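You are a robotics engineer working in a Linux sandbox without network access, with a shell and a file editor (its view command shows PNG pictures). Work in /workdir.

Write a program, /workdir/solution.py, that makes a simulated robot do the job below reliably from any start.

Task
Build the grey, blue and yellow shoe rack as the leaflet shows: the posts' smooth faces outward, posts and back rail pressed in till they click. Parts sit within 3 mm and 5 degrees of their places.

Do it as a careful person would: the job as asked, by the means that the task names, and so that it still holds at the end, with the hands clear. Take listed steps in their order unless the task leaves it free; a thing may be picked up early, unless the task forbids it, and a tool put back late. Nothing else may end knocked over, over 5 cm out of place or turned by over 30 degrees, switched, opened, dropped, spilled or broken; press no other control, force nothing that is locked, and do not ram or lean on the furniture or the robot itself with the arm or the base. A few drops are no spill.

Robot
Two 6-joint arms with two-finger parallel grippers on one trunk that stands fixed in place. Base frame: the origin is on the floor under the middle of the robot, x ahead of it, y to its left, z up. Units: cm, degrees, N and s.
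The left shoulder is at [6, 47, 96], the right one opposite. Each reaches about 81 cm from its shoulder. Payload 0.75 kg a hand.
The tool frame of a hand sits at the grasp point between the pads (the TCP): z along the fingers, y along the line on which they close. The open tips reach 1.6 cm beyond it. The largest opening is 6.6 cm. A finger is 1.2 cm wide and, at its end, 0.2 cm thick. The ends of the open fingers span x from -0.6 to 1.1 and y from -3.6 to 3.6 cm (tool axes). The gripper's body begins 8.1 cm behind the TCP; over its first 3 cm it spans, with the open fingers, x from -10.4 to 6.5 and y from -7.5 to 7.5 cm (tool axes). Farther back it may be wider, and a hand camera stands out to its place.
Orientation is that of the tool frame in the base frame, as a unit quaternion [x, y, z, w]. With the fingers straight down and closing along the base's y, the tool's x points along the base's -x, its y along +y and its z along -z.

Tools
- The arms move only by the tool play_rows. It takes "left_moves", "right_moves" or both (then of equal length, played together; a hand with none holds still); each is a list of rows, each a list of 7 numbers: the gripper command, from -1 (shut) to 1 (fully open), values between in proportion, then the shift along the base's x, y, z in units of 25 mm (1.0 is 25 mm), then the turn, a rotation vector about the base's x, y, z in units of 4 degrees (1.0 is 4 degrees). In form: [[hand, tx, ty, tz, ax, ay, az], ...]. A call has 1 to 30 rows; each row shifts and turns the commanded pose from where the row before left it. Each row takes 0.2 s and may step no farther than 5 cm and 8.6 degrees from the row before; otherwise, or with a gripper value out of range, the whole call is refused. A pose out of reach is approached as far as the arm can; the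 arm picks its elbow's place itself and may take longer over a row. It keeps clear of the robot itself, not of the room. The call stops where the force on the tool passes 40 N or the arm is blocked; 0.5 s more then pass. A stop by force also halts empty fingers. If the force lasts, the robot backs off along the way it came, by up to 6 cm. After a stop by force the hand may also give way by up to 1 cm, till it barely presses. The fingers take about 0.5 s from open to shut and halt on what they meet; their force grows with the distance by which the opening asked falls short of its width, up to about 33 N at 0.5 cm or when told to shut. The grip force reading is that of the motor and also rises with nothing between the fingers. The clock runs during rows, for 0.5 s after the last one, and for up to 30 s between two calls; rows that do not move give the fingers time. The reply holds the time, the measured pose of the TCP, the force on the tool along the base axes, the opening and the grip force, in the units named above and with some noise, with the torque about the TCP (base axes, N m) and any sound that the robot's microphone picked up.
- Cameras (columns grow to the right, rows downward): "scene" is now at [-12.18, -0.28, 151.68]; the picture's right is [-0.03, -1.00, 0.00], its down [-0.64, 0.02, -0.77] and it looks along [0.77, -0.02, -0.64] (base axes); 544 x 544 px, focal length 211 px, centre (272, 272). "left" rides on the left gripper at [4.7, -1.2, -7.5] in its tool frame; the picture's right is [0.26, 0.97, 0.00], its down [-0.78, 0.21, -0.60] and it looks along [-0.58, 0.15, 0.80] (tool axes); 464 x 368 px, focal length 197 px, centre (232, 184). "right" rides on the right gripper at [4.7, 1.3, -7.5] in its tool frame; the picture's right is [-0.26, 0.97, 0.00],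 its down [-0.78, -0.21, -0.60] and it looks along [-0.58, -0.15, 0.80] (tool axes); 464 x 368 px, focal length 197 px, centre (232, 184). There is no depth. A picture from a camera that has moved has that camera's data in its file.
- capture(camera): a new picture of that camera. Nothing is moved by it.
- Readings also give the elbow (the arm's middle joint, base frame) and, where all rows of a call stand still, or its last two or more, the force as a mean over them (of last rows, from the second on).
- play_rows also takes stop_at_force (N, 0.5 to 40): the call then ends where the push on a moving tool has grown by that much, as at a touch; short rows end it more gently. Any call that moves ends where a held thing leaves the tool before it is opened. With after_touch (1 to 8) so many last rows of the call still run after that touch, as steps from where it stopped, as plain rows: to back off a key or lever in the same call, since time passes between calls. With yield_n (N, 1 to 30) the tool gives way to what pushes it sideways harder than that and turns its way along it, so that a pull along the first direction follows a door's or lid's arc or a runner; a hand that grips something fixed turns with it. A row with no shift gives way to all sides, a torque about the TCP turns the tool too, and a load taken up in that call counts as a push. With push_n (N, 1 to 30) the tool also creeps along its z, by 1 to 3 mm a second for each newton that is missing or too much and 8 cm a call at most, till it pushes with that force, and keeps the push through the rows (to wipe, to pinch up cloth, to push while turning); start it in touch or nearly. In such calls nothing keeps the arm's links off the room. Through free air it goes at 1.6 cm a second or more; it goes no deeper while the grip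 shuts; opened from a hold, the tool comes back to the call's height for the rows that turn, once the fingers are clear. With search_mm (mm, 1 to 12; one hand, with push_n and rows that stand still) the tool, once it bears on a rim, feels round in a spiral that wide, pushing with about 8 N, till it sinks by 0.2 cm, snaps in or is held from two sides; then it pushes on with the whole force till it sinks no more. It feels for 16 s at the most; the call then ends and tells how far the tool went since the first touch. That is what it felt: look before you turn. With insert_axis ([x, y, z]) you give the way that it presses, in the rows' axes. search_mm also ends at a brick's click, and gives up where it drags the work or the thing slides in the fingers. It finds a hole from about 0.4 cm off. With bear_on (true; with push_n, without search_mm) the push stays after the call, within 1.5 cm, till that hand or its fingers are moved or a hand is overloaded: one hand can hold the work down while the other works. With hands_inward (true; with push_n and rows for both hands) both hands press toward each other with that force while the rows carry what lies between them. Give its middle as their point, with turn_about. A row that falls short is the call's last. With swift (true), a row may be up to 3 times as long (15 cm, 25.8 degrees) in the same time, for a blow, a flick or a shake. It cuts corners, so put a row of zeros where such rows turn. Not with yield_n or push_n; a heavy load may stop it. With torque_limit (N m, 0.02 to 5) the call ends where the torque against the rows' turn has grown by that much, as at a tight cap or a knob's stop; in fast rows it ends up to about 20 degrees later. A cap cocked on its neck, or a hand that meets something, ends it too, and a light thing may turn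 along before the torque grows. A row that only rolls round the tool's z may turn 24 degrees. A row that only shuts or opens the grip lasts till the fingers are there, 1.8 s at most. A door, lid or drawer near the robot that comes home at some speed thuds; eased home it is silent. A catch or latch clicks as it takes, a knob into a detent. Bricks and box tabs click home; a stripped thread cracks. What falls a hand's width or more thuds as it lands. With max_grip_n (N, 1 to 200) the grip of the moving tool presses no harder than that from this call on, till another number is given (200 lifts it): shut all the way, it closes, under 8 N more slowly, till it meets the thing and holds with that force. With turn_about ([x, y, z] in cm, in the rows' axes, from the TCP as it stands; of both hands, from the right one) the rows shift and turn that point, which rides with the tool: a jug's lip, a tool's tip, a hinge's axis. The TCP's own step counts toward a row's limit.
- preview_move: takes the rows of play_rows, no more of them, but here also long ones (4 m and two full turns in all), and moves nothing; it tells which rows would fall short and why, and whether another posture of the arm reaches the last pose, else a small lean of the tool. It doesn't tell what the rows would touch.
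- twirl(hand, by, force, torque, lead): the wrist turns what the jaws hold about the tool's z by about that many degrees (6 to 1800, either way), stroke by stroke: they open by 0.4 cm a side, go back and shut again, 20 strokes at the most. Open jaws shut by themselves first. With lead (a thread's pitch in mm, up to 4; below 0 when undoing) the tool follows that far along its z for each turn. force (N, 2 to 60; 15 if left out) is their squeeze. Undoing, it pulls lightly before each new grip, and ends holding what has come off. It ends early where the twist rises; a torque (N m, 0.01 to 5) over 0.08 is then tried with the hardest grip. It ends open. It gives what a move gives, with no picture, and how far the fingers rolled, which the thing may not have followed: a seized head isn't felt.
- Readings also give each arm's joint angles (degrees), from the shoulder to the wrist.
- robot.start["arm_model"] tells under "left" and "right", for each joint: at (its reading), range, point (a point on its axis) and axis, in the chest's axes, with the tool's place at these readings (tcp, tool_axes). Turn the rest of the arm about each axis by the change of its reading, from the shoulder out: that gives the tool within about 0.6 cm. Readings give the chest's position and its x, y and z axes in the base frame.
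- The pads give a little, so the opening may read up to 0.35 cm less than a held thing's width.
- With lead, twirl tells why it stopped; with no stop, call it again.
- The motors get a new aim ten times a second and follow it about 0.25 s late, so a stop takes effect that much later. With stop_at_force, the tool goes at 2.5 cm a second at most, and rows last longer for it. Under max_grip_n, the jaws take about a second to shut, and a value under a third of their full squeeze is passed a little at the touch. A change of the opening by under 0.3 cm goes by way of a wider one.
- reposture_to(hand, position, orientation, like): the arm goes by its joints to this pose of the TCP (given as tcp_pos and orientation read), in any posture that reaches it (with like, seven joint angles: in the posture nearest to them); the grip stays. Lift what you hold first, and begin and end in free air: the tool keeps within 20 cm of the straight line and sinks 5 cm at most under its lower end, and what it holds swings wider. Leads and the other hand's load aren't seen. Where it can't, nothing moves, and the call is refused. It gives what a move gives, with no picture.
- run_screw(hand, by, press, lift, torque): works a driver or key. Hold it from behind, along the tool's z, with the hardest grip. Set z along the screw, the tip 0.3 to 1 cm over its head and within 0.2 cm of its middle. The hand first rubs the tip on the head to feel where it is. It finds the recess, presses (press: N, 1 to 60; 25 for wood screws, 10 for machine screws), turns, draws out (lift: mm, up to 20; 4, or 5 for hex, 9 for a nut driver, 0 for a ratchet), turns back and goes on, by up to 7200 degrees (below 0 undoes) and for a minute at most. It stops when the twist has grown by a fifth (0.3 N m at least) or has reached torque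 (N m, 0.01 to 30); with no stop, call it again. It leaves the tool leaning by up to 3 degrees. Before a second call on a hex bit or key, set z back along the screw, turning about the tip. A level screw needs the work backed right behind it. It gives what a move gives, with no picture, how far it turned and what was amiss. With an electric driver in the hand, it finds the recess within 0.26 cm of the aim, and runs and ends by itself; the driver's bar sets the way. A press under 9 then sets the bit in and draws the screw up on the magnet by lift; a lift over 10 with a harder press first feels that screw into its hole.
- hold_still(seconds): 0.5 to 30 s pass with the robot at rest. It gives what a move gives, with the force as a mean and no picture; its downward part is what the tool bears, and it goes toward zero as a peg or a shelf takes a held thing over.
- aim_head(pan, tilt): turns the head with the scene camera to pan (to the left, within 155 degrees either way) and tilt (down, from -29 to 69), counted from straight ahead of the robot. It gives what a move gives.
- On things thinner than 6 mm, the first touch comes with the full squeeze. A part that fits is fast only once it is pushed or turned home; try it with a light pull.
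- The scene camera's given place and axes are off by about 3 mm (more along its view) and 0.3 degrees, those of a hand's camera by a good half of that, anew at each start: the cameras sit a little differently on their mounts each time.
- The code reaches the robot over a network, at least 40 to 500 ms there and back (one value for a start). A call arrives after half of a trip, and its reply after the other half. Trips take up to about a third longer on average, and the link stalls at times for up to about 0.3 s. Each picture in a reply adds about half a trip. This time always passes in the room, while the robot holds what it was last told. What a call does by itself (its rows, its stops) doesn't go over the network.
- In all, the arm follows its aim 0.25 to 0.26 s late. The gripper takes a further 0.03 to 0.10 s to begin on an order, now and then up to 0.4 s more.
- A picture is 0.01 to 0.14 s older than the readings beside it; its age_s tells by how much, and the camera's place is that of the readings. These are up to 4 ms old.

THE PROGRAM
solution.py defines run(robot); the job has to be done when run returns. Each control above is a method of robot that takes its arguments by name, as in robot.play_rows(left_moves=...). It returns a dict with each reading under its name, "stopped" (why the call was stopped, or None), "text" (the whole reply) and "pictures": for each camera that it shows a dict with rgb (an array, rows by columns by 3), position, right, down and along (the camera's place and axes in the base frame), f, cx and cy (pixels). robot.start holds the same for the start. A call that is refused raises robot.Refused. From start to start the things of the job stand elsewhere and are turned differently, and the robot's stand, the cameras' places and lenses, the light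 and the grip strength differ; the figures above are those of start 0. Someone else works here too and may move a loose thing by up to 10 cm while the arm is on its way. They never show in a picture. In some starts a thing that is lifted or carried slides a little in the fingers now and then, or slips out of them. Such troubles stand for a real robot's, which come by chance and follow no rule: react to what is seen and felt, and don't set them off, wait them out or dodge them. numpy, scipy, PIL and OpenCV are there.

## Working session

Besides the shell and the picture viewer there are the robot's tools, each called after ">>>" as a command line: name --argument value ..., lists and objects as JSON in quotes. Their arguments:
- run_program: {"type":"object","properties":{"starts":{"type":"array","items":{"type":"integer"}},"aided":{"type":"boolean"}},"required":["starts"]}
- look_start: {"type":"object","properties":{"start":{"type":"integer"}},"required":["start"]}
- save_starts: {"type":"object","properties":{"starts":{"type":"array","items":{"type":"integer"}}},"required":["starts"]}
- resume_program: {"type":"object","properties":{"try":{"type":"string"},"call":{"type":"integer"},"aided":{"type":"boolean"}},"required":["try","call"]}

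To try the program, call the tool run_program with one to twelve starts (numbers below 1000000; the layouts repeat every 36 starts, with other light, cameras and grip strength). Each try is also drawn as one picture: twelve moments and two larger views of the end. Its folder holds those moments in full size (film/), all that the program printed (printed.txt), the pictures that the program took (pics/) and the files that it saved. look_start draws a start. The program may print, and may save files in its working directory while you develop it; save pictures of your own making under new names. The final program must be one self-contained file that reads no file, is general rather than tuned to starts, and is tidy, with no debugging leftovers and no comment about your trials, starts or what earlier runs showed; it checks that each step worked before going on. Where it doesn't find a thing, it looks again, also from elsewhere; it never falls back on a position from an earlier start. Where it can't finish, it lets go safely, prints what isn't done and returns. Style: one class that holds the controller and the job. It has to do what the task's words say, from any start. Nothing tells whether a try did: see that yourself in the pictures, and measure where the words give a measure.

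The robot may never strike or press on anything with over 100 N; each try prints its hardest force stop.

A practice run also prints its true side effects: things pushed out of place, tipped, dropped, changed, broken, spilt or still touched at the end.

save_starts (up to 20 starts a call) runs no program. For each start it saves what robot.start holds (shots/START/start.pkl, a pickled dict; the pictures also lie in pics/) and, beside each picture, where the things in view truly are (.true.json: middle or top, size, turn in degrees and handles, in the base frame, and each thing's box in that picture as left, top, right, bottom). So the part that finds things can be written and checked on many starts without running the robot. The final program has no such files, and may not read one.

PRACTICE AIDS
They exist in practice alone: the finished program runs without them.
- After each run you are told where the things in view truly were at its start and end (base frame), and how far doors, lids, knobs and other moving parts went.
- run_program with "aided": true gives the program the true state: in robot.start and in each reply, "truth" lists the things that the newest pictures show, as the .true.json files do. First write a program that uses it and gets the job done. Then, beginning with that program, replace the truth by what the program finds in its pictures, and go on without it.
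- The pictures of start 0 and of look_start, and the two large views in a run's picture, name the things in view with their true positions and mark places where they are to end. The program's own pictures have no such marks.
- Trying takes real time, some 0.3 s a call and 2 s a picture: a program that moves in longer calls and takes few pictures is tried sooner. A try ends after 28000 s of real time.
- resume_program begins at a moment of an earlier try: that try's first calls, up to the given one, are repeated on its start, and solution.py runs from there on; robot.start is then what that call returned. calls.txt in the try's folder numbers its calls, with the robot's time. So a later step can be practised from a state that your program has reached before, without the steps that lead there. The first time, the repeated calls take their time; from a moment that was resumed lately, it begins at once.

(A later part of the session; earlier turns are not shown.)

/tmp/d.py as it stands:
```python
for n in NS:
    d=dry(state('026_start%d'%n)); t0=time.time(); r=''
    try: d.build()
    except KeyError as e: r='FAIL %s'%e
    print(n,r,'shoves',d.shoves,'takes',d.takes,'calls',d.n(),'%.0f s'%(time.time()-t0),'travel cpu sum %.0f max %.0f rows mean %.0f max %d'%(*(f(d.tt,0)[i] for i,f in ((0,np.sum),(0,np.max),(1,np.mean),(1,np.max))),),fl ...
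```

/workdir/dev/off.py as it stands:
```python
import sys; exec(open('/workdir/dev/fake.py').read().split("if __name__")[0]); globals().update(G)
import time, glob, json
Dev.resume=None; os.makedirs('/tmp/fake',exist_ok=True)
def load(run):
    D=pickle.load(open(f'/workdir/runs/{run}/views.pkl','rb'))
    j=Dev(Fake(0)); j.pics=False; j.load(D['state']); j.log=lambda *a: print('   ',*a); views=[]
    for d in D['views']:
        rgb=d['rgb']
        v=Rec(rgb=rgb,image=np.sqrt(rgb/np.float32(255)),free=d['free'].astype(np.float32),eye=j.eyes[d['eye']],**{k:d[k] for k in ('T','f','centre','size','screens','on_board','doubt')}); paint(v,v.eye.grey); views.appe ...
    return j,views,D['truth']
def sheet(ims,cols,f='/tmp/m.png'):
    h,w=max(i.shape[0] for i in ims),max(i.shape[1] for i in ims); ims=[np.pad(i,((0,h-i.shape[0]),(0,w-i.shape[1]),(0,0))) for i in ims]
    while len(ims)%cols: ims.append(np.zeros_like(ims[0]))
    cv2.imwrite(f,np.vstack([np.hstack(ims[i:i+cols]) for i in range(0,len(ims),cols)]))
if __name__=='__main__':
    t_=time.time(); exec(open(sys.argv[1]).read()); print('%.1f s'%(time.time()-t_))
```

```bash
cd /workdir; cat src/e_core.py
```

```text
# ---------------------------------------------------------------- the job

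FRICTION = np.array([0.3, 0.62, 0.37, 0.15, 0.15, 0.25])
PLAY = np.array([0.08, 0.09, 0.12, 0.14, 0.14, 0.14])
ARM_SPREAD = np.r_[0.7, 0.6, 0.8, 1.7, 1.5, 1.7, PLAY]


def lever(T, middle, pivot):
    """Maps a twist in the axes of T about a point in it to one in the base axes about the pivot."""
    R = T[:3, :3]
    return np.block([[R, np.radians(np.cross(R.T, pivot - apply(T, middle))).T], [np.zeros((3, 3)), R]])


def spread(shift, turn):
    return np.diag(np.r_[np.ones(3) * shift, np.ones(3) * turn] ** 2)


MISFIT = {'side post': spread(0.02, 0.15), 'corner post': spread(0.02, 0.15), 'shelf': spread(0.02, 0.08),
          'rail': spread(0.03, 0.15), 'board': spread(0.1, 0.2)}


class ShoeRackJob:
    """Controller and job. One Kalman filter holds the arms' hidden errors, the cameras' mounts and the parts' poses."""

    def __init__(self, robot):
        self.robot, self.rng = robot, np.random.default_rng(0)
        self.cov, self.nodes, self.things, self.arms, self.eyes = np.zeros((0, 0)), [], {}, {}, {}
        for hand in SIDES:
            self.arms[hand] = self.add_node(hand, None, None, np.diag(ARM_SPREAD ** 2), terms=np.zeros(len(ARM_SPREAD)),
                                            side=np.zeros(6), pressed=False, q=None, grip=1.0, held=None)
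        self.take_in(robot.start)
        for name, picture in robot.start['pictures'].items():
            arm = self.arms.get(name)
            mount = inv(arm.read) @ camera_pose(picture) if arm else camera_pose(picture)
            self.eyes[name] = self.add_node(name + ' eye', arm, mount, spread(0.17, 0.2) if arm else spread(0.3, 0.3),
                                            mount=mount, lens=lens_of(picture), taught=False,
                                            grey=guess_grey(picture, 0.13 if arm else 0.04))
        self.board = self.add_thing('board', 'board', 'wood', np.eye(4), None)
        self.base = self.add_thing('grey shelf', 'shelf', 'grey', np.eye(4), self.board)
        for name, T in HOLDERS.items():
            colour, kind = name.rstrip(' 12').split(' ', 1)
            self.add_thing(name, kind, colour, T, self.board)
        # Nothing that is yet to be found stands higher than this.
        self.unseen = TABLE + 28

    # ------------------------------------------------------------ what is where

    def add_node(self, name, parent, T, cov, middle=np.zeros(3), **more):
        node = Rec(name=name, parent=parent, T=T, middle=middle,
                   slot=slice(len(self.cov), len(self.cov) + len(cov)), **more)
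        self.cov = block_diag(self.cov, cov) if self.nodes else cov
        self.nodes.append(node)
        return node

    def add_thing(self, name, kind, colour, T, parent):
        model = KINDS[kind]
        self.things[name] = self.add_node(name, parent, T, spread(0.1, 0.7), model.shape.middle, kind=kind,
                                          colour=colour, shape=model.shape, solid=model.solid, known=False,
                                          fitted=False, suspect=False, misses=0, blame=0.0, face=0.0)
        return self.things[name]

    def pose(self, node):
        return node.T if node.parent is None else self.pose(node.parent) @ node.T

    def holder(self, thing):
        """The hand that holds a thing, if any."""
        return next((hand for hand, arm in self.arms.items() if arm.held is thing), None)

    def rack(self):
        """The grey shelf and all that has been built on it."""
        return [thing for thing in self.things.values() if thing.fitted or thing is self.base]

    def loose_parts(self):
        return [thing for thing in self.things.values() if thing.name in HOLDERS and thing.known and not thing.fitted]

    def centre(self, node):
        return apply(self.pose(node), node.middle)

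    def slope(self, node, pivot):
        """How a node shifts and turns about the pivot as the filter's state changes."""
        H = np.zeros((6, len(self.cov)))
        while node:
            if node.name in self.arms:
                arm = links(node.name, node.q)
                shifts = np.radians(np.cross(arm.axes, pivot - arm.places))
                H[:, node.slot] = np.tile(np.vstack([shifts.T, arm.axes.T]), 2)
            else:
                H[:, node.slot] = lever(self.pose(node), node.middle, pivot)
            node = node.parent
        return H

    def doubt(self, node, against, pivot):
        """Covariance of one node's pose against another's."""
        H = self.slope(node, pivot) - self.slope(against, pivot)
        return H @ self.cov @ H.T

    def nudge(self, change):
        for node in self.nodes:
            step = change[node.slot]
            if node.name in self.arms:
                node.terms = node.terms + step
                self.set_reading(node, node.read)
            else:
                node.T = node.T @ moved(np.eye(4), step[:3], step[3:], node.middle)

    def attach(self, node, parent):
        """Let a thing ride with another from now on, or with none."""
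        T, pivot = self.pose(node), self.centre(node)
        F = np.eye(len(self.cov))
        F[node.slot] = np.linalg.solve(lever(T, node.middle, pivot),
                                       self.slope(node, pivot) - self.slope(parent, pivot))
        self.cov = F @ self.cov @ F.T
        node.parent, node.T = parent, inv(self.pose(parent)) @ T if parent else T

    def put(self, node, parent, T, cov):
        """Forget where a thing was: it is now at T against the parent."""
        self.cov[node.slot], self.cov[:, node.slot] = 0, 0
        self.cov[node.slot, node.slot] = cov
        node.parent, node.T = parent, T

    def rest(self, thing, T, cov):
        """A thing is now known to rest at a pose in the base frame, on the board or beside it."""
        self.put(thing, self.board, inv(self.board.T) @ T, cov)
        thing.known, thing.suspect, thing.face = True, False, 0.0
        if np.any(np.abs(apply(thing.T, thing.middle)[:2]) > (18, 45)):
            self.attach(thing, None)

    def lose(self, thing, why):
        """Give up on where a thing is; it has to be found anew."""
        if self.holder(thing):
            self.arms[self.holder(thing)].held = None
        self.rest(thing, self.pose(thing), spread(1, 5))
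        thing.known = False
        raise Trouble(f'the {thing.name} {why}')

    def loosen(self, node, cov, axes=None):
        """Allow that a thing has moved; cov is in its own axes or the given ones."""
        turn = np.eye(6) if axes is None else np.kron(np.eye(2), self.pose(node)[:3, :3].T @ axes)
        self.cov[node.slot, node.slot] += turn @ cov @ turn.T

    def set_reading(self, arm, read):
        """Take a new tool pose as read. Its joints are off by fixed errors, and by play that changes as they move."""
        q = joints_for(arm.name, read) + arm.terms[:6] + arm.terms[6:]
        if arm.q is not None:
            keep, play = np.ones(len(self.cov)), np.arange(arm.slot.stop - 6, arm.slot.stop)
            keep[play] = np.exp(-np.abs(joints_for(arm.name, read) - joints_for(arm.name, arm.read)) / 10)
            self.cov *= np.outer(keep, keep)
            self.cov[play, play] += (1 - keep[play] ** 2) * PLAY ** 2
            arm.terms = arm.terms * keep[arm.slot]
        arm.read, arm.q, arm.T = read, q, links(arm.name, q).T

    def take_in(self, reply):
        self.reply = reply
        for hand, arm in self.arms.items():
            rotation = Rotation.from_quat(reply[hand + '_orientation']).as_matrix()
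            self.set_reading(arm, frame(reply[hand + '_tcp_pos'], rotation))
            arm.width = reply[hand + '_width']

    def arm_solid(self, hand, grow=0.0):
        return whole_arm(hand, self.arms[hand].T, self.arms[hand].width, grow)

    def solids(self, skip=()):
        """Everything known that can be in the way, by name."""
        found = {name: carried(self.pose(thing), thing.solid) for name, thing in self.things.items() if thing.known}
        found.update({hand: self.arm_solid(hand) for hand in SIDES})
        return {name: solid for name, solid in found.items() if name not in skip}

    def keep_out(self):
        """Where the leaflet stands, and the things beyond the board's left end lie."""
        return boxes([(21, 45, 5, 58, -1, 33), (-25, 25, 45, 90, -1, 9)], self.board.T)

    def obstacles(self, skip=()):
        fixed = [boxes((25, 120, -110, 110, 0, self.unseen)), BODY, *([self.keep_out()] if self.board.known else [])]
        return joined([*fixed, *self.solids(skip).values()])

    # ------------------------------------------------------------ looking

    def snap(self, camera):
        """A new picture, with the camera's best known pose and what may stand in front of things."""
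        eye, arm = self.eyes[camera], self.arms.get(camera)
        picture = self.robot.capture(camera=camera)['pictures'][camera]
        if arm:
            self.set_reading(arm, camera_pose(picture) @ inv(eye.mount))
        else:
            eye.T, eye.mount = camera_pose(picture) @ inv(eye.mount) @ eye.T, camera_pose(picture)
        view = make_view(picture, eye.grey)
        view.eye, view.T = eye, self.pose(eye)
        if arm:
            view.free = clear_of_fingers(view, eye.T, arm.width)
        self.cast_screens(view)
        return view

    def cast_screens(self, view):
        view.T, view.screens = self.pose(view.eye), self.solids(SIDES)
        view.screens.update({hand: self.arm_solid(hand, 0.15)
                             for hand, arm in self.arms.items() if arm is not view.eye.parent})

    def sight(self, view, things, enough=0.55):
        """Fit things to the newest picture and let the filter learn from those that are found. Gives their sights."""
        self.cast_screens(view)
        sights, sought = ([Rec(view=view, body=thing, T=self.pose(thing), expected=self.pose(thing),
                               pivot=self.centre(thing)) for thing in things] for _ in range(2))
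        cov = self.sight_cov(sights)
        refine(sights, cov)
        if search(sought, cov, self.rng):
            refine(sought, cov)
            near, far = (sum(s.support * np.sqrt(s.count) for s in trial) for trial in (sights, sought))
            sights = sought if far > 1.04 * near else sights
        found = [s for s in sights if s.count >= 15 and s.support >= enough]
        if found and any(s.count and s.support < enough for s in sights):
            refine(found, self.sight_cov(found), (2, 1.5))
        for s in found:
            if s.body.kind == 'side post':
                s.body.face = np.clip(s.body.face + ribs_agree(view, s.body, s.T)[0], -1.2, 1.2)
        if found:
            self.learn(found)
        return sights

    def sight_slope(self, sights):
        return np.vstack([self.slope(s.body, s.pivot) - self.slope(s.view.eye, s.pivot) for s in sights])

    def sight_cov(self, sights):
        H = self.sight_slope(sights)
        return H @ self.cov @ H.T + block_diag(*[MISFIT[s.body.kind] for s in sights])

    def learn(self, sights):
        view, total = sights[0].view, np.zeros(len(self.cov))
        info, pull = block_diag(*[s.info for s in sights]), np.concatenate([s.pull for s in sights])
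        for _ in range(3):
            back = view.T @ inv(self.pose(view.eye))
            miss = np.concatenate([twist_to(back @ self.pose(s.body), s.T, s.pivot) for s in sights])
            H = self.sight_slope(sights)
            gain = self.cov @ H.T @ np.linalg.inv(np.eye(len(info)) + info @ self.sight_cov(sights))
            change = gain @ (info @ (miss + H @ total) + pull) - total
            total += change
            self.nudge(change)
        self.cov -= gain @ info @ H @ self.cov
        self.cov = (self.cov + self.cov.T) / 2

    # ------------------------------------------------------------ moving

    def riders(self, hand):
        """Spheres that ride with the tool: the hand and what it holds."""
        arm = self.arms[hand]
        spheres = [hand_spheres(hand, round(arm.width, 1))]
        if arm.held:
            spheres.append(beads(carried(arm.held.T, arm.held.solid), 1.2 if arm.held.kind == 'shelf' else 0.55))
        return np.vstack(spheres)

    def play(self, moves, **options):
        """Play the rows given for each hand. Gives why the arms stopped early, if they did."""
        for first in range(0, max(map(len, moves.values())), 30):
            some = {hand + '_moves': np.array(rows[first:first + 30]).tolist() for hand, rows in moves.items()}
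            self.take_in(self.robot.play_rows(**some, **options))
            for arm in self.arms.values():
                if arm.held and arm.width < 0.25:
                    self.lose(arm.held, 'has slipped out of the fingers')
                if arm.held and arm.held.known and arm.width < arm.held.width - 1.2:
                    arm.held.known = False
                    raise Trouble(f'the {arm.held.name} has rolled in the fingers')
            # A row that falls short ends the call as well, though it isn't reported as a stop.
            short = next((why for name, why in self.reply.items() if 'out of reach' in name), None)
            if self.reply['stopped'] or short:
                return self.reply['stopped'] or short
        return None

    def rows_along(self, hand, path):
        """Rows that go through the postures and then rest, leading each joint by its friction."""
        arm = self.arms[hand]
        aims = [arm.q + FRICTION * arm.side]
        for before, q in zip([arm.q, *path], path):
            arm.side = np.clip(arm.side + np.sign(q - before) * ramp(np.abs(q - before), 0.02, 0.1) * 2, -1, 1)
            aims.append(q + FRICTION * arm.side)
        aims = np.array(aims) - arm.terms[:6] - arm.terms[6:]
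        poses, rows = links(hand, np.vstack([aims[:1], np.clip(aims[1:], *STOPS)])).T, []
        for A, B in zip(poses, poses[1:]):
            shift, turn = gap(A, B)
            count = int(max(norm(shift) / 4.9, norm(turn) / 8.5)) + 1
            rows += [np.r_[arm.grip, shift / 2.5 / count, turn / 4 / count]] * count
        return rows + [np.r_[arm.grip, np.zeros(6)]] * 2

    def follow(self, hand, path, **options):
        arm = self.arms[hand]
        if arm.pressed and 'push_n' not in options:
            # Pressing down has left the joints on that side of their friction.
            joints = links(hand, arm.q)
            arm.side = np.clip(arm.side - np.cross(joints.axes, arm.T[:3, 3] - joints.places)[:, 2] / 8, -1, 1)
        arm.pressed = 'push_n' in options
        return self.play({hand: self.rows_along(hand, path)}, **options)

    def paced(self, hand, postures, step):
        """Postures along a fine path, a row apart, starting and ending gently."""
        poses = links(hand, postures).T
        turns = np.degrees(Rotation.from_matrix(poses[1:, :3, :3] @ np.swapaxes(poses[:-1, :3, :3], 1, 2)).magnitude())
        shifts, bends = norm(np.diff(poses[:, :3, 3], axis=0)), np.abs(np.diff(postures, axis=0)).max(1)
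        gone = np.r_[0, np.cumsum(np.max([shifts, turns / 2, bends / 3], 0) + 1e-9)]
        count = int(np.ceil(gone[-1] / step)) + (2 if gone[-1] > 2.5 else 0)
        speed = np.minimum(np.minimum(np.arange(count) + 1, count - np.arange(count)) / 3, 1)
        marks = gone[-1] * np.cumsum(speed) / speed.sum()
        return np.column_stack([np.interp(marks, gone, column) for column in postures.T])

    def travel(self, hand, T):
        """Go to a pose by a clear way. Where the robot balks at coming near itself, go on with a wider berth."""
        arm, goal, spheres = self.arms[hand], joints_for(hand, T), self.riders(hand)
        for berth in (0, 1.5, 3, 4.5):
            wider = [carried(np.eye(4), part, berth) for part in (BODY, self.arm_solid(other(hand))) if berth]
            solid = joined([self.obstacles([hand, arm.held and arm.held.name]), *wider])
            room = lambda q: room_for(hand, q, spheres, solid, 2.6)
            stops = slack(goal) > -6 and route(hand, arm.q, goal, room, self.rng)
            if not stops:
                raise Trouble(f'no way for the {hand} arm')
            why = self.follow(hand, np.vstack([self.paced(hand, strides(a, b, 1.5), 4.0)
                                               for a, b in zip(stops, stops[1:])]))
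            if self.reply['stopped']:
                break
            if not why or norm(gap(arm.T, T)[0]) < 1.5 and norm(gap(arm.T, T)[1]) < 6:
                return
        raise Trouble(f'the {hand} arm was stopped: {why}')

    def slide(self, hand, T, step=1.5, **options):
        """Go to a pose in a straight line, but not so far that the wrist would straighten and flip."""
        arm = self.arms[hand]
        shift, turn = gap(arm.T, T)
        count = int(max(norm(shift), norm(turn) / 2) / step) + 1
        path = [joints_for(hand, between(arm.T, T, (k + 1) / count)) for k in range(count)]
        return self.follow(hand, list(takewhile(lambda q: q[4] > min(7, arm.q[4]), path)), **options)

    def approach(self, hand, T, force, step=1.5):
        """Go toward a pose till something is touched; tell whether it was. As the joints turn round, their friction
        can pass for a touch, so a stop at the very start doesn't count."""
        start = self.arms[hand].T
        stopped = self.slide(hand, T, step, stop_at_force=force)
        if stopped and norm(gap(start, self.arms[hand].T)[0]) < 0.6:
            stopped = self.slide(hand, T, step, stop_at_force=force)
        return stopped

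    def settle(self, hand, T, within=0.12, tries=3, point=np.zeros(3)):
        """Close in on a pose till a point of the tool is within so many cm of its place."""
        for _ in range(tries):
            now = self.arms[hand].T
            if norm(apply(now, point) - apply(T, point)) < within and norm(gap(now, T)[1]) < 5 * within:
                break
            self.slide(hand, T)

    def set_grip(self, hand, width):
        arm = self.arms[hand]
        arm.grip = float(np.clip(width / 3.3 - 1, -1, 1))
        self.play({hand: [np.r_[arm.grip, np.zeros(6)]] * 2})
```

```bash
cd /workdir; cat src/g_hands.py; cat dev/x12.py; cat dev/x15.py; cat dev/mk.sh
```

```text
    # ------------------------------------------------------------ taking and passing

    def landmarks(self, view, but):
        """The few resting things that show best."""
        ranked = []
        for thing in self.things.values():
            if thing.known and thing not in but and not self.holder(thing) and thing.kind != 'board':
                points = apply(self.pose(thing), thing.shape.V[::max(len(thing.shape.V) // 25, 1)])
                size = {'shelf': 4, 'rail': 1.5}.get(thing.kind, 1) / norm(self.centre(thing) - view.T[:3, 3])
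                ranked.append((size * in_sight(view, points, [thing.name]).mean(), thing))
        return [thing for merit, thing in sorted(ranked, key=lambda pair: -pair[0])[:3] if merit > 0.005]

    def take_bearings(self, view, marks):
        """Fix the camera's pose by landmarks. If none is where it was, they may have slid, or the board with them."""
        sights = self.sight(view, marks) if marks else []
        if sum(s.count for s in sights) > 60 and all(s.support < 0.5 or s.count < 30 for s in sights):
            self.log('bearings', *[s.body.name for s in sights])
            self.unsettle(self.board, 3)
            for mark in marks:
                self.unsettle(mark, 0.7)
            sights = self.sight(view, [*marks, self.board])
        for s in sights:
            s.body.suspect |= bool(s.count > 60 and s.support < 0.3)

    def look(self, camera, *things):
        """Take a picture and find things in it, one after the other. Gives a list of sights for each: its own and,
        for a part of the rack, those of other parts that were fitted with it."""
        view, rack = self.snap(camera), self.rack()
        apart = [*things, *(rack if set(things) & set(rack) else [])]
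        self.take_bearings(view, self.landmarks(view, apart))
        mates = self.landmarks(view, [*things, *self.loose_parts()])
        return [self.sight(view, [thing, *(mates if thing in rack else [])]) for thing in things]

    def confirm(self, camera, *things):
        """Look at things. Of one that isn't as expected allow that it has moved; if that doesn't help, it is lost."""
        for amount in (2.5, 5, 0):
            odd = [sights[0].body for sights in self.look(camera, *things) if sum(s.count for s in sights) >= 30
                   and sum(s.count * (s.support - 0.55 + 0.12 * sights[0].body.misses + 0.05 * (len(sights) > 1))
                           for s in sights) < 0]
            if not odd:
                return
            if amount:
                self.unsettle(odd[0], amount)
        thing = odd[0]
        thing.misses += 1
        if self.holder(thing):
            thing.known = False
            raise Trouble(f'the {thing.name} has shifted in the fingers')
        self.lose(self.base if thing.fitted else thing, 'has been moved')

    def watch(self, hand, things, points, keep_off=()):
        """Look at things from a new side, with a hand that sees the points and keeps off some solids."""
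        before = unit(points.mean(0) - self.pose(self.eyes[hand])[:3, 3])
        for avoid in (before, None, None):
            try:
                self.travel(hand, self.viewpoint(hand, points, [thing.name for thing in things], 17, avoid, keep_off))
                break
            except Trouble:
                if not all(thing.known for thing in things):
                    raise
        self.confirm(hand, *things)

    def unsettle(self, thing, amount):
        """Allow that a thing has slid and swung: in the fingers, with the rack on the board, or where it lies."""
        if self.holder(thing):
            T = thing.parent.T
            turn = np.linalg.solve(lever(self.pose(thing), thing.middle, T[:3, 3]), lever(T, np.zeros(3), T[:3, 3]))
            self.loosen(thing, amount ** 2 * turn @ spread((0.12, 0.05, 0.12), (1.5, 3.0, 2.0)) @ turn.T)
            if thing.kind == 'side post' and thing.width < 1.3:
                self.flatten(thing)
        elif thing in self.rack():
            self.loosen(self.base, amount ** 2 * spread((0.5, 0.5, 0), (0, 0, 1.5)))
        elif thing is self.board:
            self.loosen(thing, amount ** 2 * spread((0.25, 0.25, 0), (0, 0, 0.3)))
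        else:
            self.loosen(thing, amount ** 2 * spread((0.25, 0.25, 0.08), 2), np.eye(3))

    def flatten(self, post):
        """Tell the filter that a flat post has no twist between the pads; pictures show its twist poorly."""
        k = post.slot.stop - 1
        gain = self.cov[k] / (self.cov[k, k] + 0.25 ** 2)
        self.nudge(gain * np.degrees(np.arctan(post.T[1, 1] / post.T[1, 0])))
        self.cov -= np.outer(gain, self.cov[k])

    def park(self, hand):
        home = frame((26, -40 * SIDES[hand], 116), DOWNWARD)
        if norm(gap(self.arms[hand].T, home)[0]) > 3:
            self.travel(hand, home)

    def shape_hand(self, hand, width):
        """Open or shut an empty hand; first take it away, if the fingers would meet something."""
        arm = self.arms[hand]
        if abs(3.3 * (arm.grip + 1) - width) > 0.05:
            spheres = np.vstack([hand_spheres(hand, round(w, 1)) for w in np.linspace(arm.width, width, 5)])
            if room_for(hand, arm.q[None], spheres[spheres[:, 2] > -8], self.obstacles([hand]))[0] < 0.2:
                self.park(hand)
            self.set_grip(hand, width)

    def reach_for(self, thing, step):
        """Bring an open hand before its grip on a part and look. Tells whether the part is where it was thought."""
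        self.shape_hand(step.hand, opening_for(step.width))
        before = self.pose(thing) @ step.tool
        try:
            self.travel(step.hand, backed(before, BACK))
        except Trouble:
            self.blame(thing, step.grip, 0.5)
            raise
        self.confirm(step.hand, thing)
        shift, turn = gap(before, self.pose(thing) @ step.tool)
        return norm(shift) < 1 and norm(turn) < 8

    def blame(self, thing, grip, weight):
        """Make a grip that has failed, either way up, less likely to be chosen again."""
        tools = grips_of(thing.kind).T
        thing.blame = thing.blame + 2.5 * weight * np.all(np.isclose(tools[:, :3, 2:], tools[grip, :3, 2:]), (1, 2))

    def take(self, thing, step):
        """Close the hand on a part that lies, stands or is held by the other hand."""
        hand, arm, giver, grips = step.hand, self.arms[step.hand], self.holder(thing), grips_of(thing.kind)
        aim, tool, width = self.pose(thing) @ step.tool, grips.T[step.grip], grips.width[step.grip]
        self.settle(hand, backed(aim, BACK - 0.5), 0.2, 2)
        if not self.approach(hand, aim, 15):
            self.settle(hand, aim, tries=2 if gap(arm.T, aim)[0] @ aim[:3, 2] < 0.3 else 1)
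        if gap(arm.T, aim)[0] @ aim[:3, 2] < 0.8:
            self.set_grip(hand, 0)
        if arm.grip > -1 or not max(width - 0.75, 0.25) < arm.width < step.width + 0.75:
            self.let_go(hand, step.width)
            self.unsettle(thing, 3)
            self.unsettle(self.board, 2)
            self.blame(thing, step.grip, 1)
            raise Trouble(f'the {hand} hand has missed the {thing.name}')
        held = inv(arm.T) @ self.pose(thing)
        if not giver:
            self.unsettle(self.board, 0.3)
            for neighbour in self.loose_parts():
                if neighbour is not thing and self.overlap(thing, neighbour, [0], 0.6):
                    self.unsettle(neighbour, 3)
                    neighbour.suspect = True
        # The pads centre the part and lay it flat between them; along them it stays as it was.
        shift, turn = gap(np.eye(4), held @ tool)
        self.put(thing, arm, frame(shift * (1, 0, 1), rot(turn * (0, 1, 0))) @ inv(tool), np.zeros((6, 6)))
        arm.held, thing.grip, thing.width = thing, step.grip, min(arm.width, width + 0.75)
        self.unsettle(thing, 1 + norm(turn * (1, 0, 1)) / 25)
        if giver:
            self.let_go(giver)

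    def hold_at(self, part, T):
        """A held part has turned out to sit at T against the tool."""
        arm, grips = part.parent, grips_of(part.kind)
        self.put(part, arm, T, spread(0.3, 2))
        off = T @ grips.T
        askew = 3 * (1 - off[:, 2, 2]) + 9 * (1 - off[:, 1, 1])
        part.grip, part.face = np.argmin(norm(off[:, :3, 3]) + askew + np.abs(grips.width - arm.width)), 0.0

    def let_go(self, hand, width=0.0):
        """Open the hand and draw it back till the fingers are clear, or as far as the arm can."""
        arm = self.arms[hand]
        arm.held = None
        if arm.grip == -1:
            self.set_grip(hand, opening_for(max(arm.width, width)))
        backs, rises = np.array(list(product((1, 2, 3, BACK, 5.5, 6.5, 8), (0, 1)))).T
        ways = frame(np.outer(rises, EZ)) @ arm.T @ frame(np.outer(-backs, EZ))
        q = joints_for(hand, ways)
        merit = room_for(hand, q, self.riders(hand), self.obstacles([hand]), 1.4) + np.minimum(slack(q) + 2, 0)
        self.slide(hand, ways[np.argmax(merit + 0.5 * np.minimum(backs, BACK) - 0.05 * backs - 0.4 * rises)])

    def lift(self, hand, height):
        T = moved(self.arms[hand].T, height * EZ)
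        self.slide(hand, T, 1.0)
        self.settle(hand, T, 0.8, 2)

    def overlap(self, thing, neighbour, rises, margin=0.0):
        """How much of a thing would come within a margin of another, if it were raised by these heights."""
        spheres = beads(carried(self.pose(thing), thing.solid))
        points = spheres[:, None, :3] + np.outer(rises, EZ)
        return np.sum(clearance(points, spheres[:, 3:], carried(self.pose(neighbour), neighbour.solid)) < margin)

    def lying_on(self, thing):
        """The loose parts that would be lifted along with a resting one."""
        rises = (1, 2, 3)
        resting = [part for part in self.loose_parts() if not self.holder(part)]
        return [part for part in resting if part is not thing and not self.holder(thing)
                and self.overlap(thing, part, rises, -0.1) > 2 * self.overlap(part, thing, rises, -0.1) + 2]

    def fetch(self, thing, goals):
        """Get a part into the hand, and the grip, that can take it to one of the goals."""
        for part in self.lying_on(thing):
            if self.can_pick(part, 3, self.pose(part)):
                self.set_aside(part)
        for turn in range(9):
            plan, holder = self.plan_grips(thing, goals), self.holder(thing)
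            if not plan and (holder or self.can_pick(thing, 3, self.pose(thing))):
                raise Trouble(f'no grip takes the {thing.name} to its place')
            if not plan:
                self.coax(thing)
            elif not holder:
                step = plan.steps[0]
                self.park(other(step.hand))
                if self.reach_for(thing, step) or turn >= 3:
                    lowest = lambda: apply(self.pose(thing), thing.shape.V)[:, 2].min()
                    clear = lowest() + (6.5 if thing.kind == 'shelf' else 3.5)
                    self.take(thing, step)
                    self.lift(step.hand, max(clear - lowest(), 3.5))
                    self.look(step.hand, thing)
                else:
                    self.unsettle(thing, 2)
                    self.watch(step.hand, [thing], apply(self.pose(thing), thing.shape.V[::9]))
            elif len(plan.steps) > 1:
                step = plan.steps[1]
                self.park(step.hand)
                self.travel(holder, step.T @ inv(thing.T))
                self.reach_for(thing, step)
                self.take(thing, step)
            else:
                return holder
        raise Trouble(f'the {thing.name} does not come to sit right in the hand')
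class Exp(Dev):
    def go(s):
        if s.resume: s.recover()
        s.work(); s.verdict()
class Exp(Dev):
    resume = ('046_start1047', 375)
    def probe(s, w):
        s.snap('scene'); s.log('STATE', w, [(t['name'][:12], t['centre'], t['tilt'], t['yaw']) for t in s.robot.truth if t['name'] in ('yellow rack shelf', 'blue side post')])
    def go(s):
        shelf, below = s.things['yellow shelf'], s.things['blue shelf']
        s.look('right', shelf)
        s.attach(shelf, below); s.let_go('left'); s.loosen(shelf, spread(.2, .7)); s.look('right', below, shelf); s.probe('released')
        post = min((t for t in s.rack() if t.parent is below and t.kind == 'side post'), key=lambda t: s.centre(t)[1])
        s.jiggle(post); s.probe('end')
#!/bin/bash
# mk.sh experiment-file : build a development solution.py
cd /workdir; cat src/*.py dev/tail.py "$@" > solution.py; python3 -c "import ast;ast.parse(open('solution.py').read())"
```

```bash
cd /workdir; cat /tmp/st2.py; python3 dev/off.py /tmp/st2.py 2>&1 | head -150
```

```text
import re
for run in sorted(glob.glob('/workdir/runs/03[78]_*')+glob.glob('/workdir/runs/04[46]_*')+glob.glob('/workdir/runs/050_*')):
    notes=open(run+'/notes.txt').read()
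    if 'MARK press yellow rail' not in notes: continue
    L=pickle.load(open(run+'/log.pkl','rb')); C=L['calls']
    n0=int(re.search(r'\[(\d+)\] MARK press yellow rail',notes)[1])
    lands=[int(x) for x in re.findall(r'\[(\d+)\] landed',notes) if int(x)>n0]
    j=Dev(Fake(0)); j.pics=False; j.log=lambda *a:0
    for a in lands[:2]:
        out=[]; n=a; sh=None
        key=max(-k-1 for k in L['states'] if k<0 and -k-1<=a); j.load(L['states'][-key-1][2]); rail=j.things['yellow rail']; hand=j.holder(rail)
        while n<=len(C) and (n==a or 'push_n' in C[n-1][1]):
            name,k,r=C[n-1]; T=r.get('truth') or []
            s=[t for t in T if t['name']=='yellow rack shelf']; q=[t for t in T if t['name']=='yellow back rail']
            if s and q:
                rel=apply(inv(upright(*s[0]['centre'],s[0]['yaw'])),q[0]['centre'])-(0,11.08,2.38)
                out.append('%s%s t%d y%+d%s'%(len(k[hand+'_moves']),np.round(rel,1).tolist(),q[0]['tilt'],wrap(q[0]['yaw']-s[0]['yaw']),'*' if 'snap' in (r.get('heard') or '') else ''))
            n+=1
        g=inv(rail.T)
        print(run[-13:].replace('start',''),hand[0],'%.0f %.1f'%(g[0,3],g[0,2]),' | '.join(out).replace(', ',' ').replace('0.','.').replace('-.0 ','.0 '))
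Traceback (most recent call last):
  File "/workdir/dev/off.py", line 3, in <module>
    Dev.resume=None; os.makedirs('/tmp/fake',exist_ok=True)
    ^^^
NameError: name 'Dev' is not defined
```

```bash
cd /workdir; cat dev/off.py; head -20 dev/plan.py; cat dev/dry2.sh; cat dev/tail.py | head -120
```

```text
import sys; exec(open('/workdir/dev/fake.py').read().split("if __name__")[0]); globals().update(G)
import time, glob, json
Dev.resume=None; os.makedirs('/tmp/fake',exist_ok=True)
def load(run):
    D=pickle.load(open(f'/workdir/runs/{run}/views.pkl','rb'))
    j=Dev(Fake(0)); j.pics=False; j.load(D['state']); j.log=lambda *a: print('   ',*a); views=[]
    for d in D['views']:
        rgb=d['rgb']
        v=Rec(rgb=rgb,image=np.sqrt(rgb/np.float32(255)),free=d['free'].astype(np.float32),eye=j.eyes[d['eye']],**{k:d[k] for k in ('T','f','centre','size','screens','on_board','doubt')}); paint(v,v.eye.grey); views.append(v)
    return j,views,D['truth']
def sheet(ims,cols,f='/tmp/m.png'):
    h,w=max(i.shape[0] for i in ims),max(i.shape[1] for i in ims); ims=[np.pad(i,((0,h-i.shape[0]),(0,w-i.shape[1]),(0,0))) for i in ims]
    while len(ims)%cols: ims.append(np.zeros_like(ims[0]))
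    cv2.imwrite(f,np.vstack([np.hstack(ims[i:i+cols]) for i in range(0,len(ims),cols)]))
if __name__=='__main__':
    t_=time.time(); exec(open(sys.argv[1]).read()); print('%.1f s'%(time.time()-t_))
exec(open('/workdir/dev/off.py').read().split("if __name__=='__main__':\n    t_")[0])
def show(j,th,plan):
    g=grips_of(th.kind); return '%.1f '%plan.cost+' > '.join('%s(%.0f,%.0f,%.0f|%s w%.0f)'%(h[0],*g.T[i][:3,3],' '.join('%.1f'%v for v in g.T[i][:3,2]),g.width[i]) for h,i in [(x.hand,x.grip) for x in plan.steps])
def state(run,n=None):
    j=Dev(Fake(0)); j.pics=False; j.log=lambda *a: 0
    if n is None: j.load(pickle.load(open(f'/workdir/runs/{run}/views.pkl','rb'))['state'])
    else: S=pickle.load(open(f'/workdir/runs/{run}/log.pkl','rb'))['states']; j.load(S[n] if n in S else S[-n-1][2])
    return j
def holders(bx,by):
    j=state('026_start5'); j.board.T=upright(bx,by,74.9)
    for n,T in HOLDERS.items(): j.things[n].T=T
    return j
def goals_for(th,T): return [T,T@leant(KINDS[th.kind].entries[0],.5)] if th.kind!='shelf' else [T,frame(3*EZ)@T]
def sim(j,tag,verbose=False,dx=-4,dy=3,yaw=90):
    W=j.board.T; j.base.T=upright(dx,np.clip(-W[1,3],-dy,dy),1.7,yaw); S=j.pose(j.base); out=[]
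    def do(names,sites):
        names=list(names); sites=list(sites)
        while names:
            best=None
            for nm in names:
#!/bin/bash
cd /workdir; (timeout 500 python3 dev/dry.py "NS=($1,); exec(open('/tmp/d.py').read())" > /tmp/o1 2>&1 &  timeout 500 python3 dev/dry.py "NS=($2,); exec(open('/tmp/d.py').read())" > /tmp/o2 2>&1; wait); cat /tmp/o1 /tmp/o2 | cut -c1-200


# ================================================================ development aids
import pickle, time, os, traceback
np.set_printoptions(precision=2, suppress=True, linewidth=170)
cv2.setNumThreads(1)
import sys, types
sys.modules['recmod'] = types.ModuleType('recmod'); sys.modules['recmod'].Rec = Rec; Rec.__module__ = 'recmod'
CENTRE = {'corner post': (-2.0, 0, 6.49), 'rail': (0, -1.85, 1.53), 'side post': (-0.38, 0, 6.49), 'shelf': (0, 0, -0.85)}
DOWN = np.diag([-1., 1, -1])


class Recorder:
    cap = 1300
    def __init__(s, robot):
        s.robot, s.start, s.calls, s.Refused = robot, robot.start, [], robot.Refused
        s.truth = {}; s.alltruth = []; s.note(robot.start)
    def note(s, r):
        if r.get('truth'):
            s.truth = r['truth']
            for t in s.truth:
                if 'centre' in t and not any(t['name'] == u['name'] and norm(np.subtract(t['centre'], u['centre'])) < .3 for u in s.alltruth): s.alltruth.append(t)
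    def __getattr__(s, name):
        def call(**k):
            if len(s.calls) >= s.cap: raise KeyError('too many calls')
            r = getattr(s.robot, name)(**k); s.note(r)
            s.calls.append((name, k, {a: ({c: {x: y for x, y in p.items() if x != 'rgb'} for c, p in b.items()} if a == 'pictures' else b) for a, b in r.items()}))
            return r
        return call


def extra(reply):
    return ' | '.join(l for l in reply['text'].split('\n') if not l.startswith(('left_', 'right_', 'chest', 'head pan', 'time_s', 'left joints', 'right joints')))


def draw(v, items, sc=1, gam=0.8):
    im = (255 * (v.rgb[:, :, ::-1] / 255.) ** gam).astype(np.uint8)
    im[v.free < 0.5] //= 2
    im = cv2.resize(im, None, fx=sc, fy=sc, interpolation=cv2.INTER_CUBIC)
    for body, T, col in items:
        s = outline(v, body, T, 3 / sc); X, uv, n, _ = placed(v, T, s, np.zeros(3))
        p = np.round((uv[s.kind != 1] + 0.5) * sc - 0.5).astype(int); im[p[:, 1], p[:, 0]] = col
    return im


class Dev(ShoeRackJob):
    pics = deep = True
    def __init__(s, robot):
        s.seen = []; s.t0 = time.process_time(); s.view_items = None
        s.states = {}; s.n0 = 0
        if s.resume:
            s.robot, s.rng = Recorder(robot), np.random.default_rng(1); s.n0 = s.resume[1]
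            st = pickle.load(open('/workdir/runs/%s/log.pkl' % s.resume[0], 'rb'))['states']; s.load(st[s.n0] if s.n0 in st else st[-s.n0 - 1][2]); s.reply = robot.start
        else: super().__init__(Recorder(robot))
    resume = None
    def state(s):
        keep = {k: v for k, v in vars(s).items() if k not in ('robot', 'rng', 'seen', 't0', 'view_items', 'states', 'n0', 'reply', 'log')}
        heavy = [(n, {k: vars(n).pop(k) for k in ('shape', 'solid', 'picture') if k in vars(n)}) for n in s.nodes]
        out = pickle.dumps(keep)
        for n, h in heavy: vars(n).update(h)
        return out
    def load(s, state):
        vars(s).update(pickle.loads(state))
        for t in s.things.values():
            t.shape, t.solid = KINDS[t.kind].shape, KINDS[t.kind].solid
            vars(t).setdefault('blame', 0.0); vars(t).setdefault('misses', 0); vars(t).setdefault('suspect', False); vars(t).setdefault('face', 0.0)
        for a in s.arms.values(): vars(a).setdefault('pressed', False)
    def mark(s, *a):
        s.states[s.n()] = s.state(); s.log('MARK', *a)
    def n(s): return len(s.robot.calls) + s.n0
    def sight(s, view, things, *a, **k):
        out = super().sight(view, things, *a, **k)
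        arm = view.eye.parent
        s.seen.append(dict(n=s.n(), cam=view.eye.name.split()[0], T=view.T, post=s.pose(view.eye), mount=view.eye.mount, grey=view.eye.grey,
                           arms={h: (a.q, a.side, a.width, a.held and a.held.name) for h, a in s.arms.items()},
                           sights=[dict(name=x.body.name, T=x.T, expected=x.expected, pivot=x.pivot, info=x.info, pull=x.pull, support=x.support, count=x.count, holes=x.holes) for x in out]))
        if s.pics:
            items = [(x.body, x.T, (0, 0, 255) if x.support >= .55 else (255, 0, 255)) for x in out]
            s.view_items = items + (s.view_items[1] if s.view_items and s.view_items[0] is view else []); im = draw(view, s.view_items); s.view_items = (view, s.view_items)
            os.makedirs('dbg', exist_ok=True); cv2.imwrite('dbg/%03d.jpg' % s.n(), im, [cv2.IMWRITE_JPEG_QUALITY, 92])
        return out
    def log(s, *a):
        with open('notes.txt', 'a') as f: print('[%d]' % s.n(), *a, file=f)
    def look(s, camera, *things):
        if s.deep: s.states[-s.n() - 1] = (camera, [t.name for t in things], s.state())
        out = super().look(camera, *things)
        s.log('look', camera, *['%s n%d s%.2f %sd%s' % (x.body.name, x.count, x.support, ''.join('(%d %.2f) ' % (y.count, y.support) for y in ys), twist_to(x.expected, x.T, x.pivot).round(1).tolist()) for x, *ys in out])
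        s.monitor()
        return out
    def monitor(s):
        tr = [t for t in s.robot.truth if 'centre' in t]; b = [t for t in tr if t['name'] == 'rack parts board']
        if not b: return
        off = np.r_[s.board.T[:2, 3] - b[0]['centre'][:2], s.board.T[2, 3] - 74.9]; last = vars(Dev).get('last') or {}; Dev.last = last
        mine = [(th, apply(s.pose(th), CENTRE[th.kind]) - off) for th in s.things.values() if th.kind != 'board']
        for t in tr:
            nm = t['name'].replace('back ', '').replace('rack ', ''); c = [(norm(c - t['centre']), th, c) for th, c in mine if th.name.startswith(nm)]
            if not c: continue
            e, th, c = min(c, key=lambda x: x[0])
            if abs(e - last.get(th.name, 0)) > 1.2: last[th.name] = e; s.log('TRUTH', th.name, 'known' if th.known else 'lost', s.holder(th), 'off', (t['centre'] - c).round(1), 'tilt', t.get('tilt'))
    def verdict(s):
        tr = {}
        for name, k, r in s.robot.calls[-12:]:
            for t in r.get('truth') or []:
                if 'centre' in t: tr[t['name'], tuple(np.round(np.array(t['centre']) / 4))] = t
        g = [t for t in tr.values() if t['name'] == 'grey rack shelf']
        if not g: return
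        B = upright(*g[0]['centre'], g[0]['yaw']) @ frame((0, 0, THICK / 2)); out = {}
        for th in s.things.values():
            if th.fitted and th is not s.base:
                z = {'grey': 0, 'blue': 1, 'yellow': 2}[th.colour] * (POST + THICK)
                site = frame() if th.kind == 'shelf' else min([corner_site(1), corner_site(-1), side_site(1), side_site(-1), frame((0, DEEP, 0))], key=lambda T: norm(T[:3, 3] - th.T[:3, 3]))
                c = apply(B @ frame((0, 0, z)) @ site, CENTRE[th.kind]); ts = [t for t in tr.values() if th.name.startswith(t['name'].replace('back ', '').replace('rack ', '')) and norm(c - t['centre']) < 5]
                out[th.name] = (norm(c - ts[-1]['centre']), ts[-1].get('tilt'), abs(wrap(ts[-1]['yaw'] - g[0]['yaw'] - yaw_of(site) + 45 * ('corner' in th.name)))) if ts else (9, 9, 9)
        worst = np.max(list(out.values()), 0); s.log('VERDICT', len(out), worst, 'OK' if len(out) == 11 and np.all(worst < (0.4, 3, 4.5)) else 'BAD %s' % out)
    def play(s, moves, **o):
        try: return super().play(moves, **o)
        finally:
            if extra(s.reply) or s.reply['stopped']: s.log('SHORT' if 'out of reach' in s.reply['text'] else 'play', *moves, len(list(moves.values())[0]), o, extra(s.reply).replace('out of reach, approached as far as the arm can', '')[:220])
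    def take(s, thing, step):
        g = grips_of(thing.kind); T = s.pose(thing) @ step.tool
```

```bash
cd /workdir; grep -n "solution" dev/*.py dev/*.sh | grep -v keep_final | cut -c1-200; sed -n 120,200p dev/tail.py
```

```text
dev/fake.py:3:G={}; exec(compile(open('/workdir/solution.py').read(),'solution.py','exec'),G)
dev/final.py:21:open(sys.argv[1] if len(sys.argv) > 1 else '/workdir/solution.py', 'w').write(out)
dev/mk.sh:2:# mk.sh experiment-file : build a development solution.py
dev/mk.sh:3:cd /workdir; cat src/*.py dev/tail.py "$@" > solution.py; python3 -c "import ast;ast.parse(open('solution.py').read())"
        g = grips_of(thing.kind); T = s.pose(thing) @ step.tool
        s.log('take', step.hand, thing.name, g.T[step.grip][:3, 3].round(1), g.T[step.grip][:3, 2].round(1), g.width[step.grip], 'at', T[:3, 3].round(), T[:3, 2].round(1))
        try: super().take(thing, step)
        finally: s.log('  width', s.arms[step.hand].width)
    def mount(s, parts, *a): s.mark('mount', parts[0].name); s.dump(True); super().mount(parts, *a)
    def lay_shelf(s, shelf, *a): s.mark('lay', shelf.name); super().lay_shelf(shelf, *a)
    def place_base(s): s.mark('base'); super().place_base()
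    def set_aside(s, t): s.mark('aside', t.name); super().set_aside(t)
    def press_in(s, part, *a): s.mark('press', part.name); super().press_in(part, *a)
    def travel(s, hand, T, *a):
        try: super().travel(hand, T, *a)
        except Trouble as e:
            if 'no way' in str(e):
                arm = s.arms[hand]; sol = s.solids([hand, arm.held and arm.held.name]); sol['keep'] = s.keep_out(); sol['table'] = boxes([(25, 120, -110, 110, 0, s.unseen)]); sol['body'] = boxes([(-40, 22, -62, 62, 0, 84), (-40, -4, -18, 18, 84, 165)])
                for q in (arm.q, joints_for(hand, T)):
                    r = {n: room_for(hand, q[None], s.riders(hand), so)[0] for n, so in sol.items()}; s.log('   noway', links(hand, q).T[:3, 3].round(), q.round(), {n: round(float(v), 1) for n, v in r.items() if v < 2.5})
            raise
    def survey(s): super().survey(); s.errors()
    def recover(s): s.mark('recover'); super().recover()
    def snap(s, camera):
        v = super().snap(camera)
        if s.pics: os.makedirs('dbg', exist_ok=True); cv2.imwrite('dbg/%03d.png' % s.n(), v.rgb[:, :, ::-1].astype(np.uint8))
        return v
    def dump(s, quiet=False):
        pickle.dump(dict(calls=s.robot.calls, seen=s.seen, states=s.states, n0=s.n0, things={n: s.pose(t) for n, t in s.things.items()}), open('log.pkl', 'wb'))
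        quiet or print('cpu %.0f s, %d calls, time %.0f' % (time.process_time() - s.t0, s.n(), s.reply['time_s']))
    def errors(s):
        tr = s.robot.alltruth; b = [t for t in tr if t['name'] == 'rack parts board']
        if not b: return
        off = np.r_[s.board.T[:2, 3] - b[0]['centre'][:2], s.board.T[2, 3] - 74.9]
        for th in s.things.values():
            if th.kind in ('corner post', 'rail') and th.known and norm(th.T[:3, 3] - HOLDERS[th.name][:3, 3]) > .5:
                c = apply(s.pose(th), {'corner post': (-2.0, 0, 6.49), 'rail': (0, -1.85, 1.53)}[th.kind]) - off
                t = min([t for t in tr if t['name'].replace('back ', '') in th.name], key=lambda t: norm(c - t['centre']))
                s.log('ERR', th.name, '%.1f tilt %.0f/%d yaw %.0f/%d' % (norm(c - t['centre']), tilt_of(s.pose(th)), t['tilt'], yaw_of(s.pose(th)), t['yaw']))
    def keep(s, views, name='views.pkl'):
        out = [dict(rgb=v.rgb.astype(np.uint8), free=v.free > .5, eye=v.eye.name.split()[0], **{k: getattr(v, k) for k in ('T', 'f', 'centre', 'size', 'screens', 'on_board', 'doubt')}) for v in views]
        pickle.dump(dict(views=out, state=s.state(), truth=s.robot.alltruth), open(name, 'wb'))


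def run(robot):
    job = Exp(robot)
    try:
        job.go()
    except Exception:
        job.log(traceback.format_exc()[-1500:]); print(traceback.format_exc().split('\n')[-2])
    job.dump()
```

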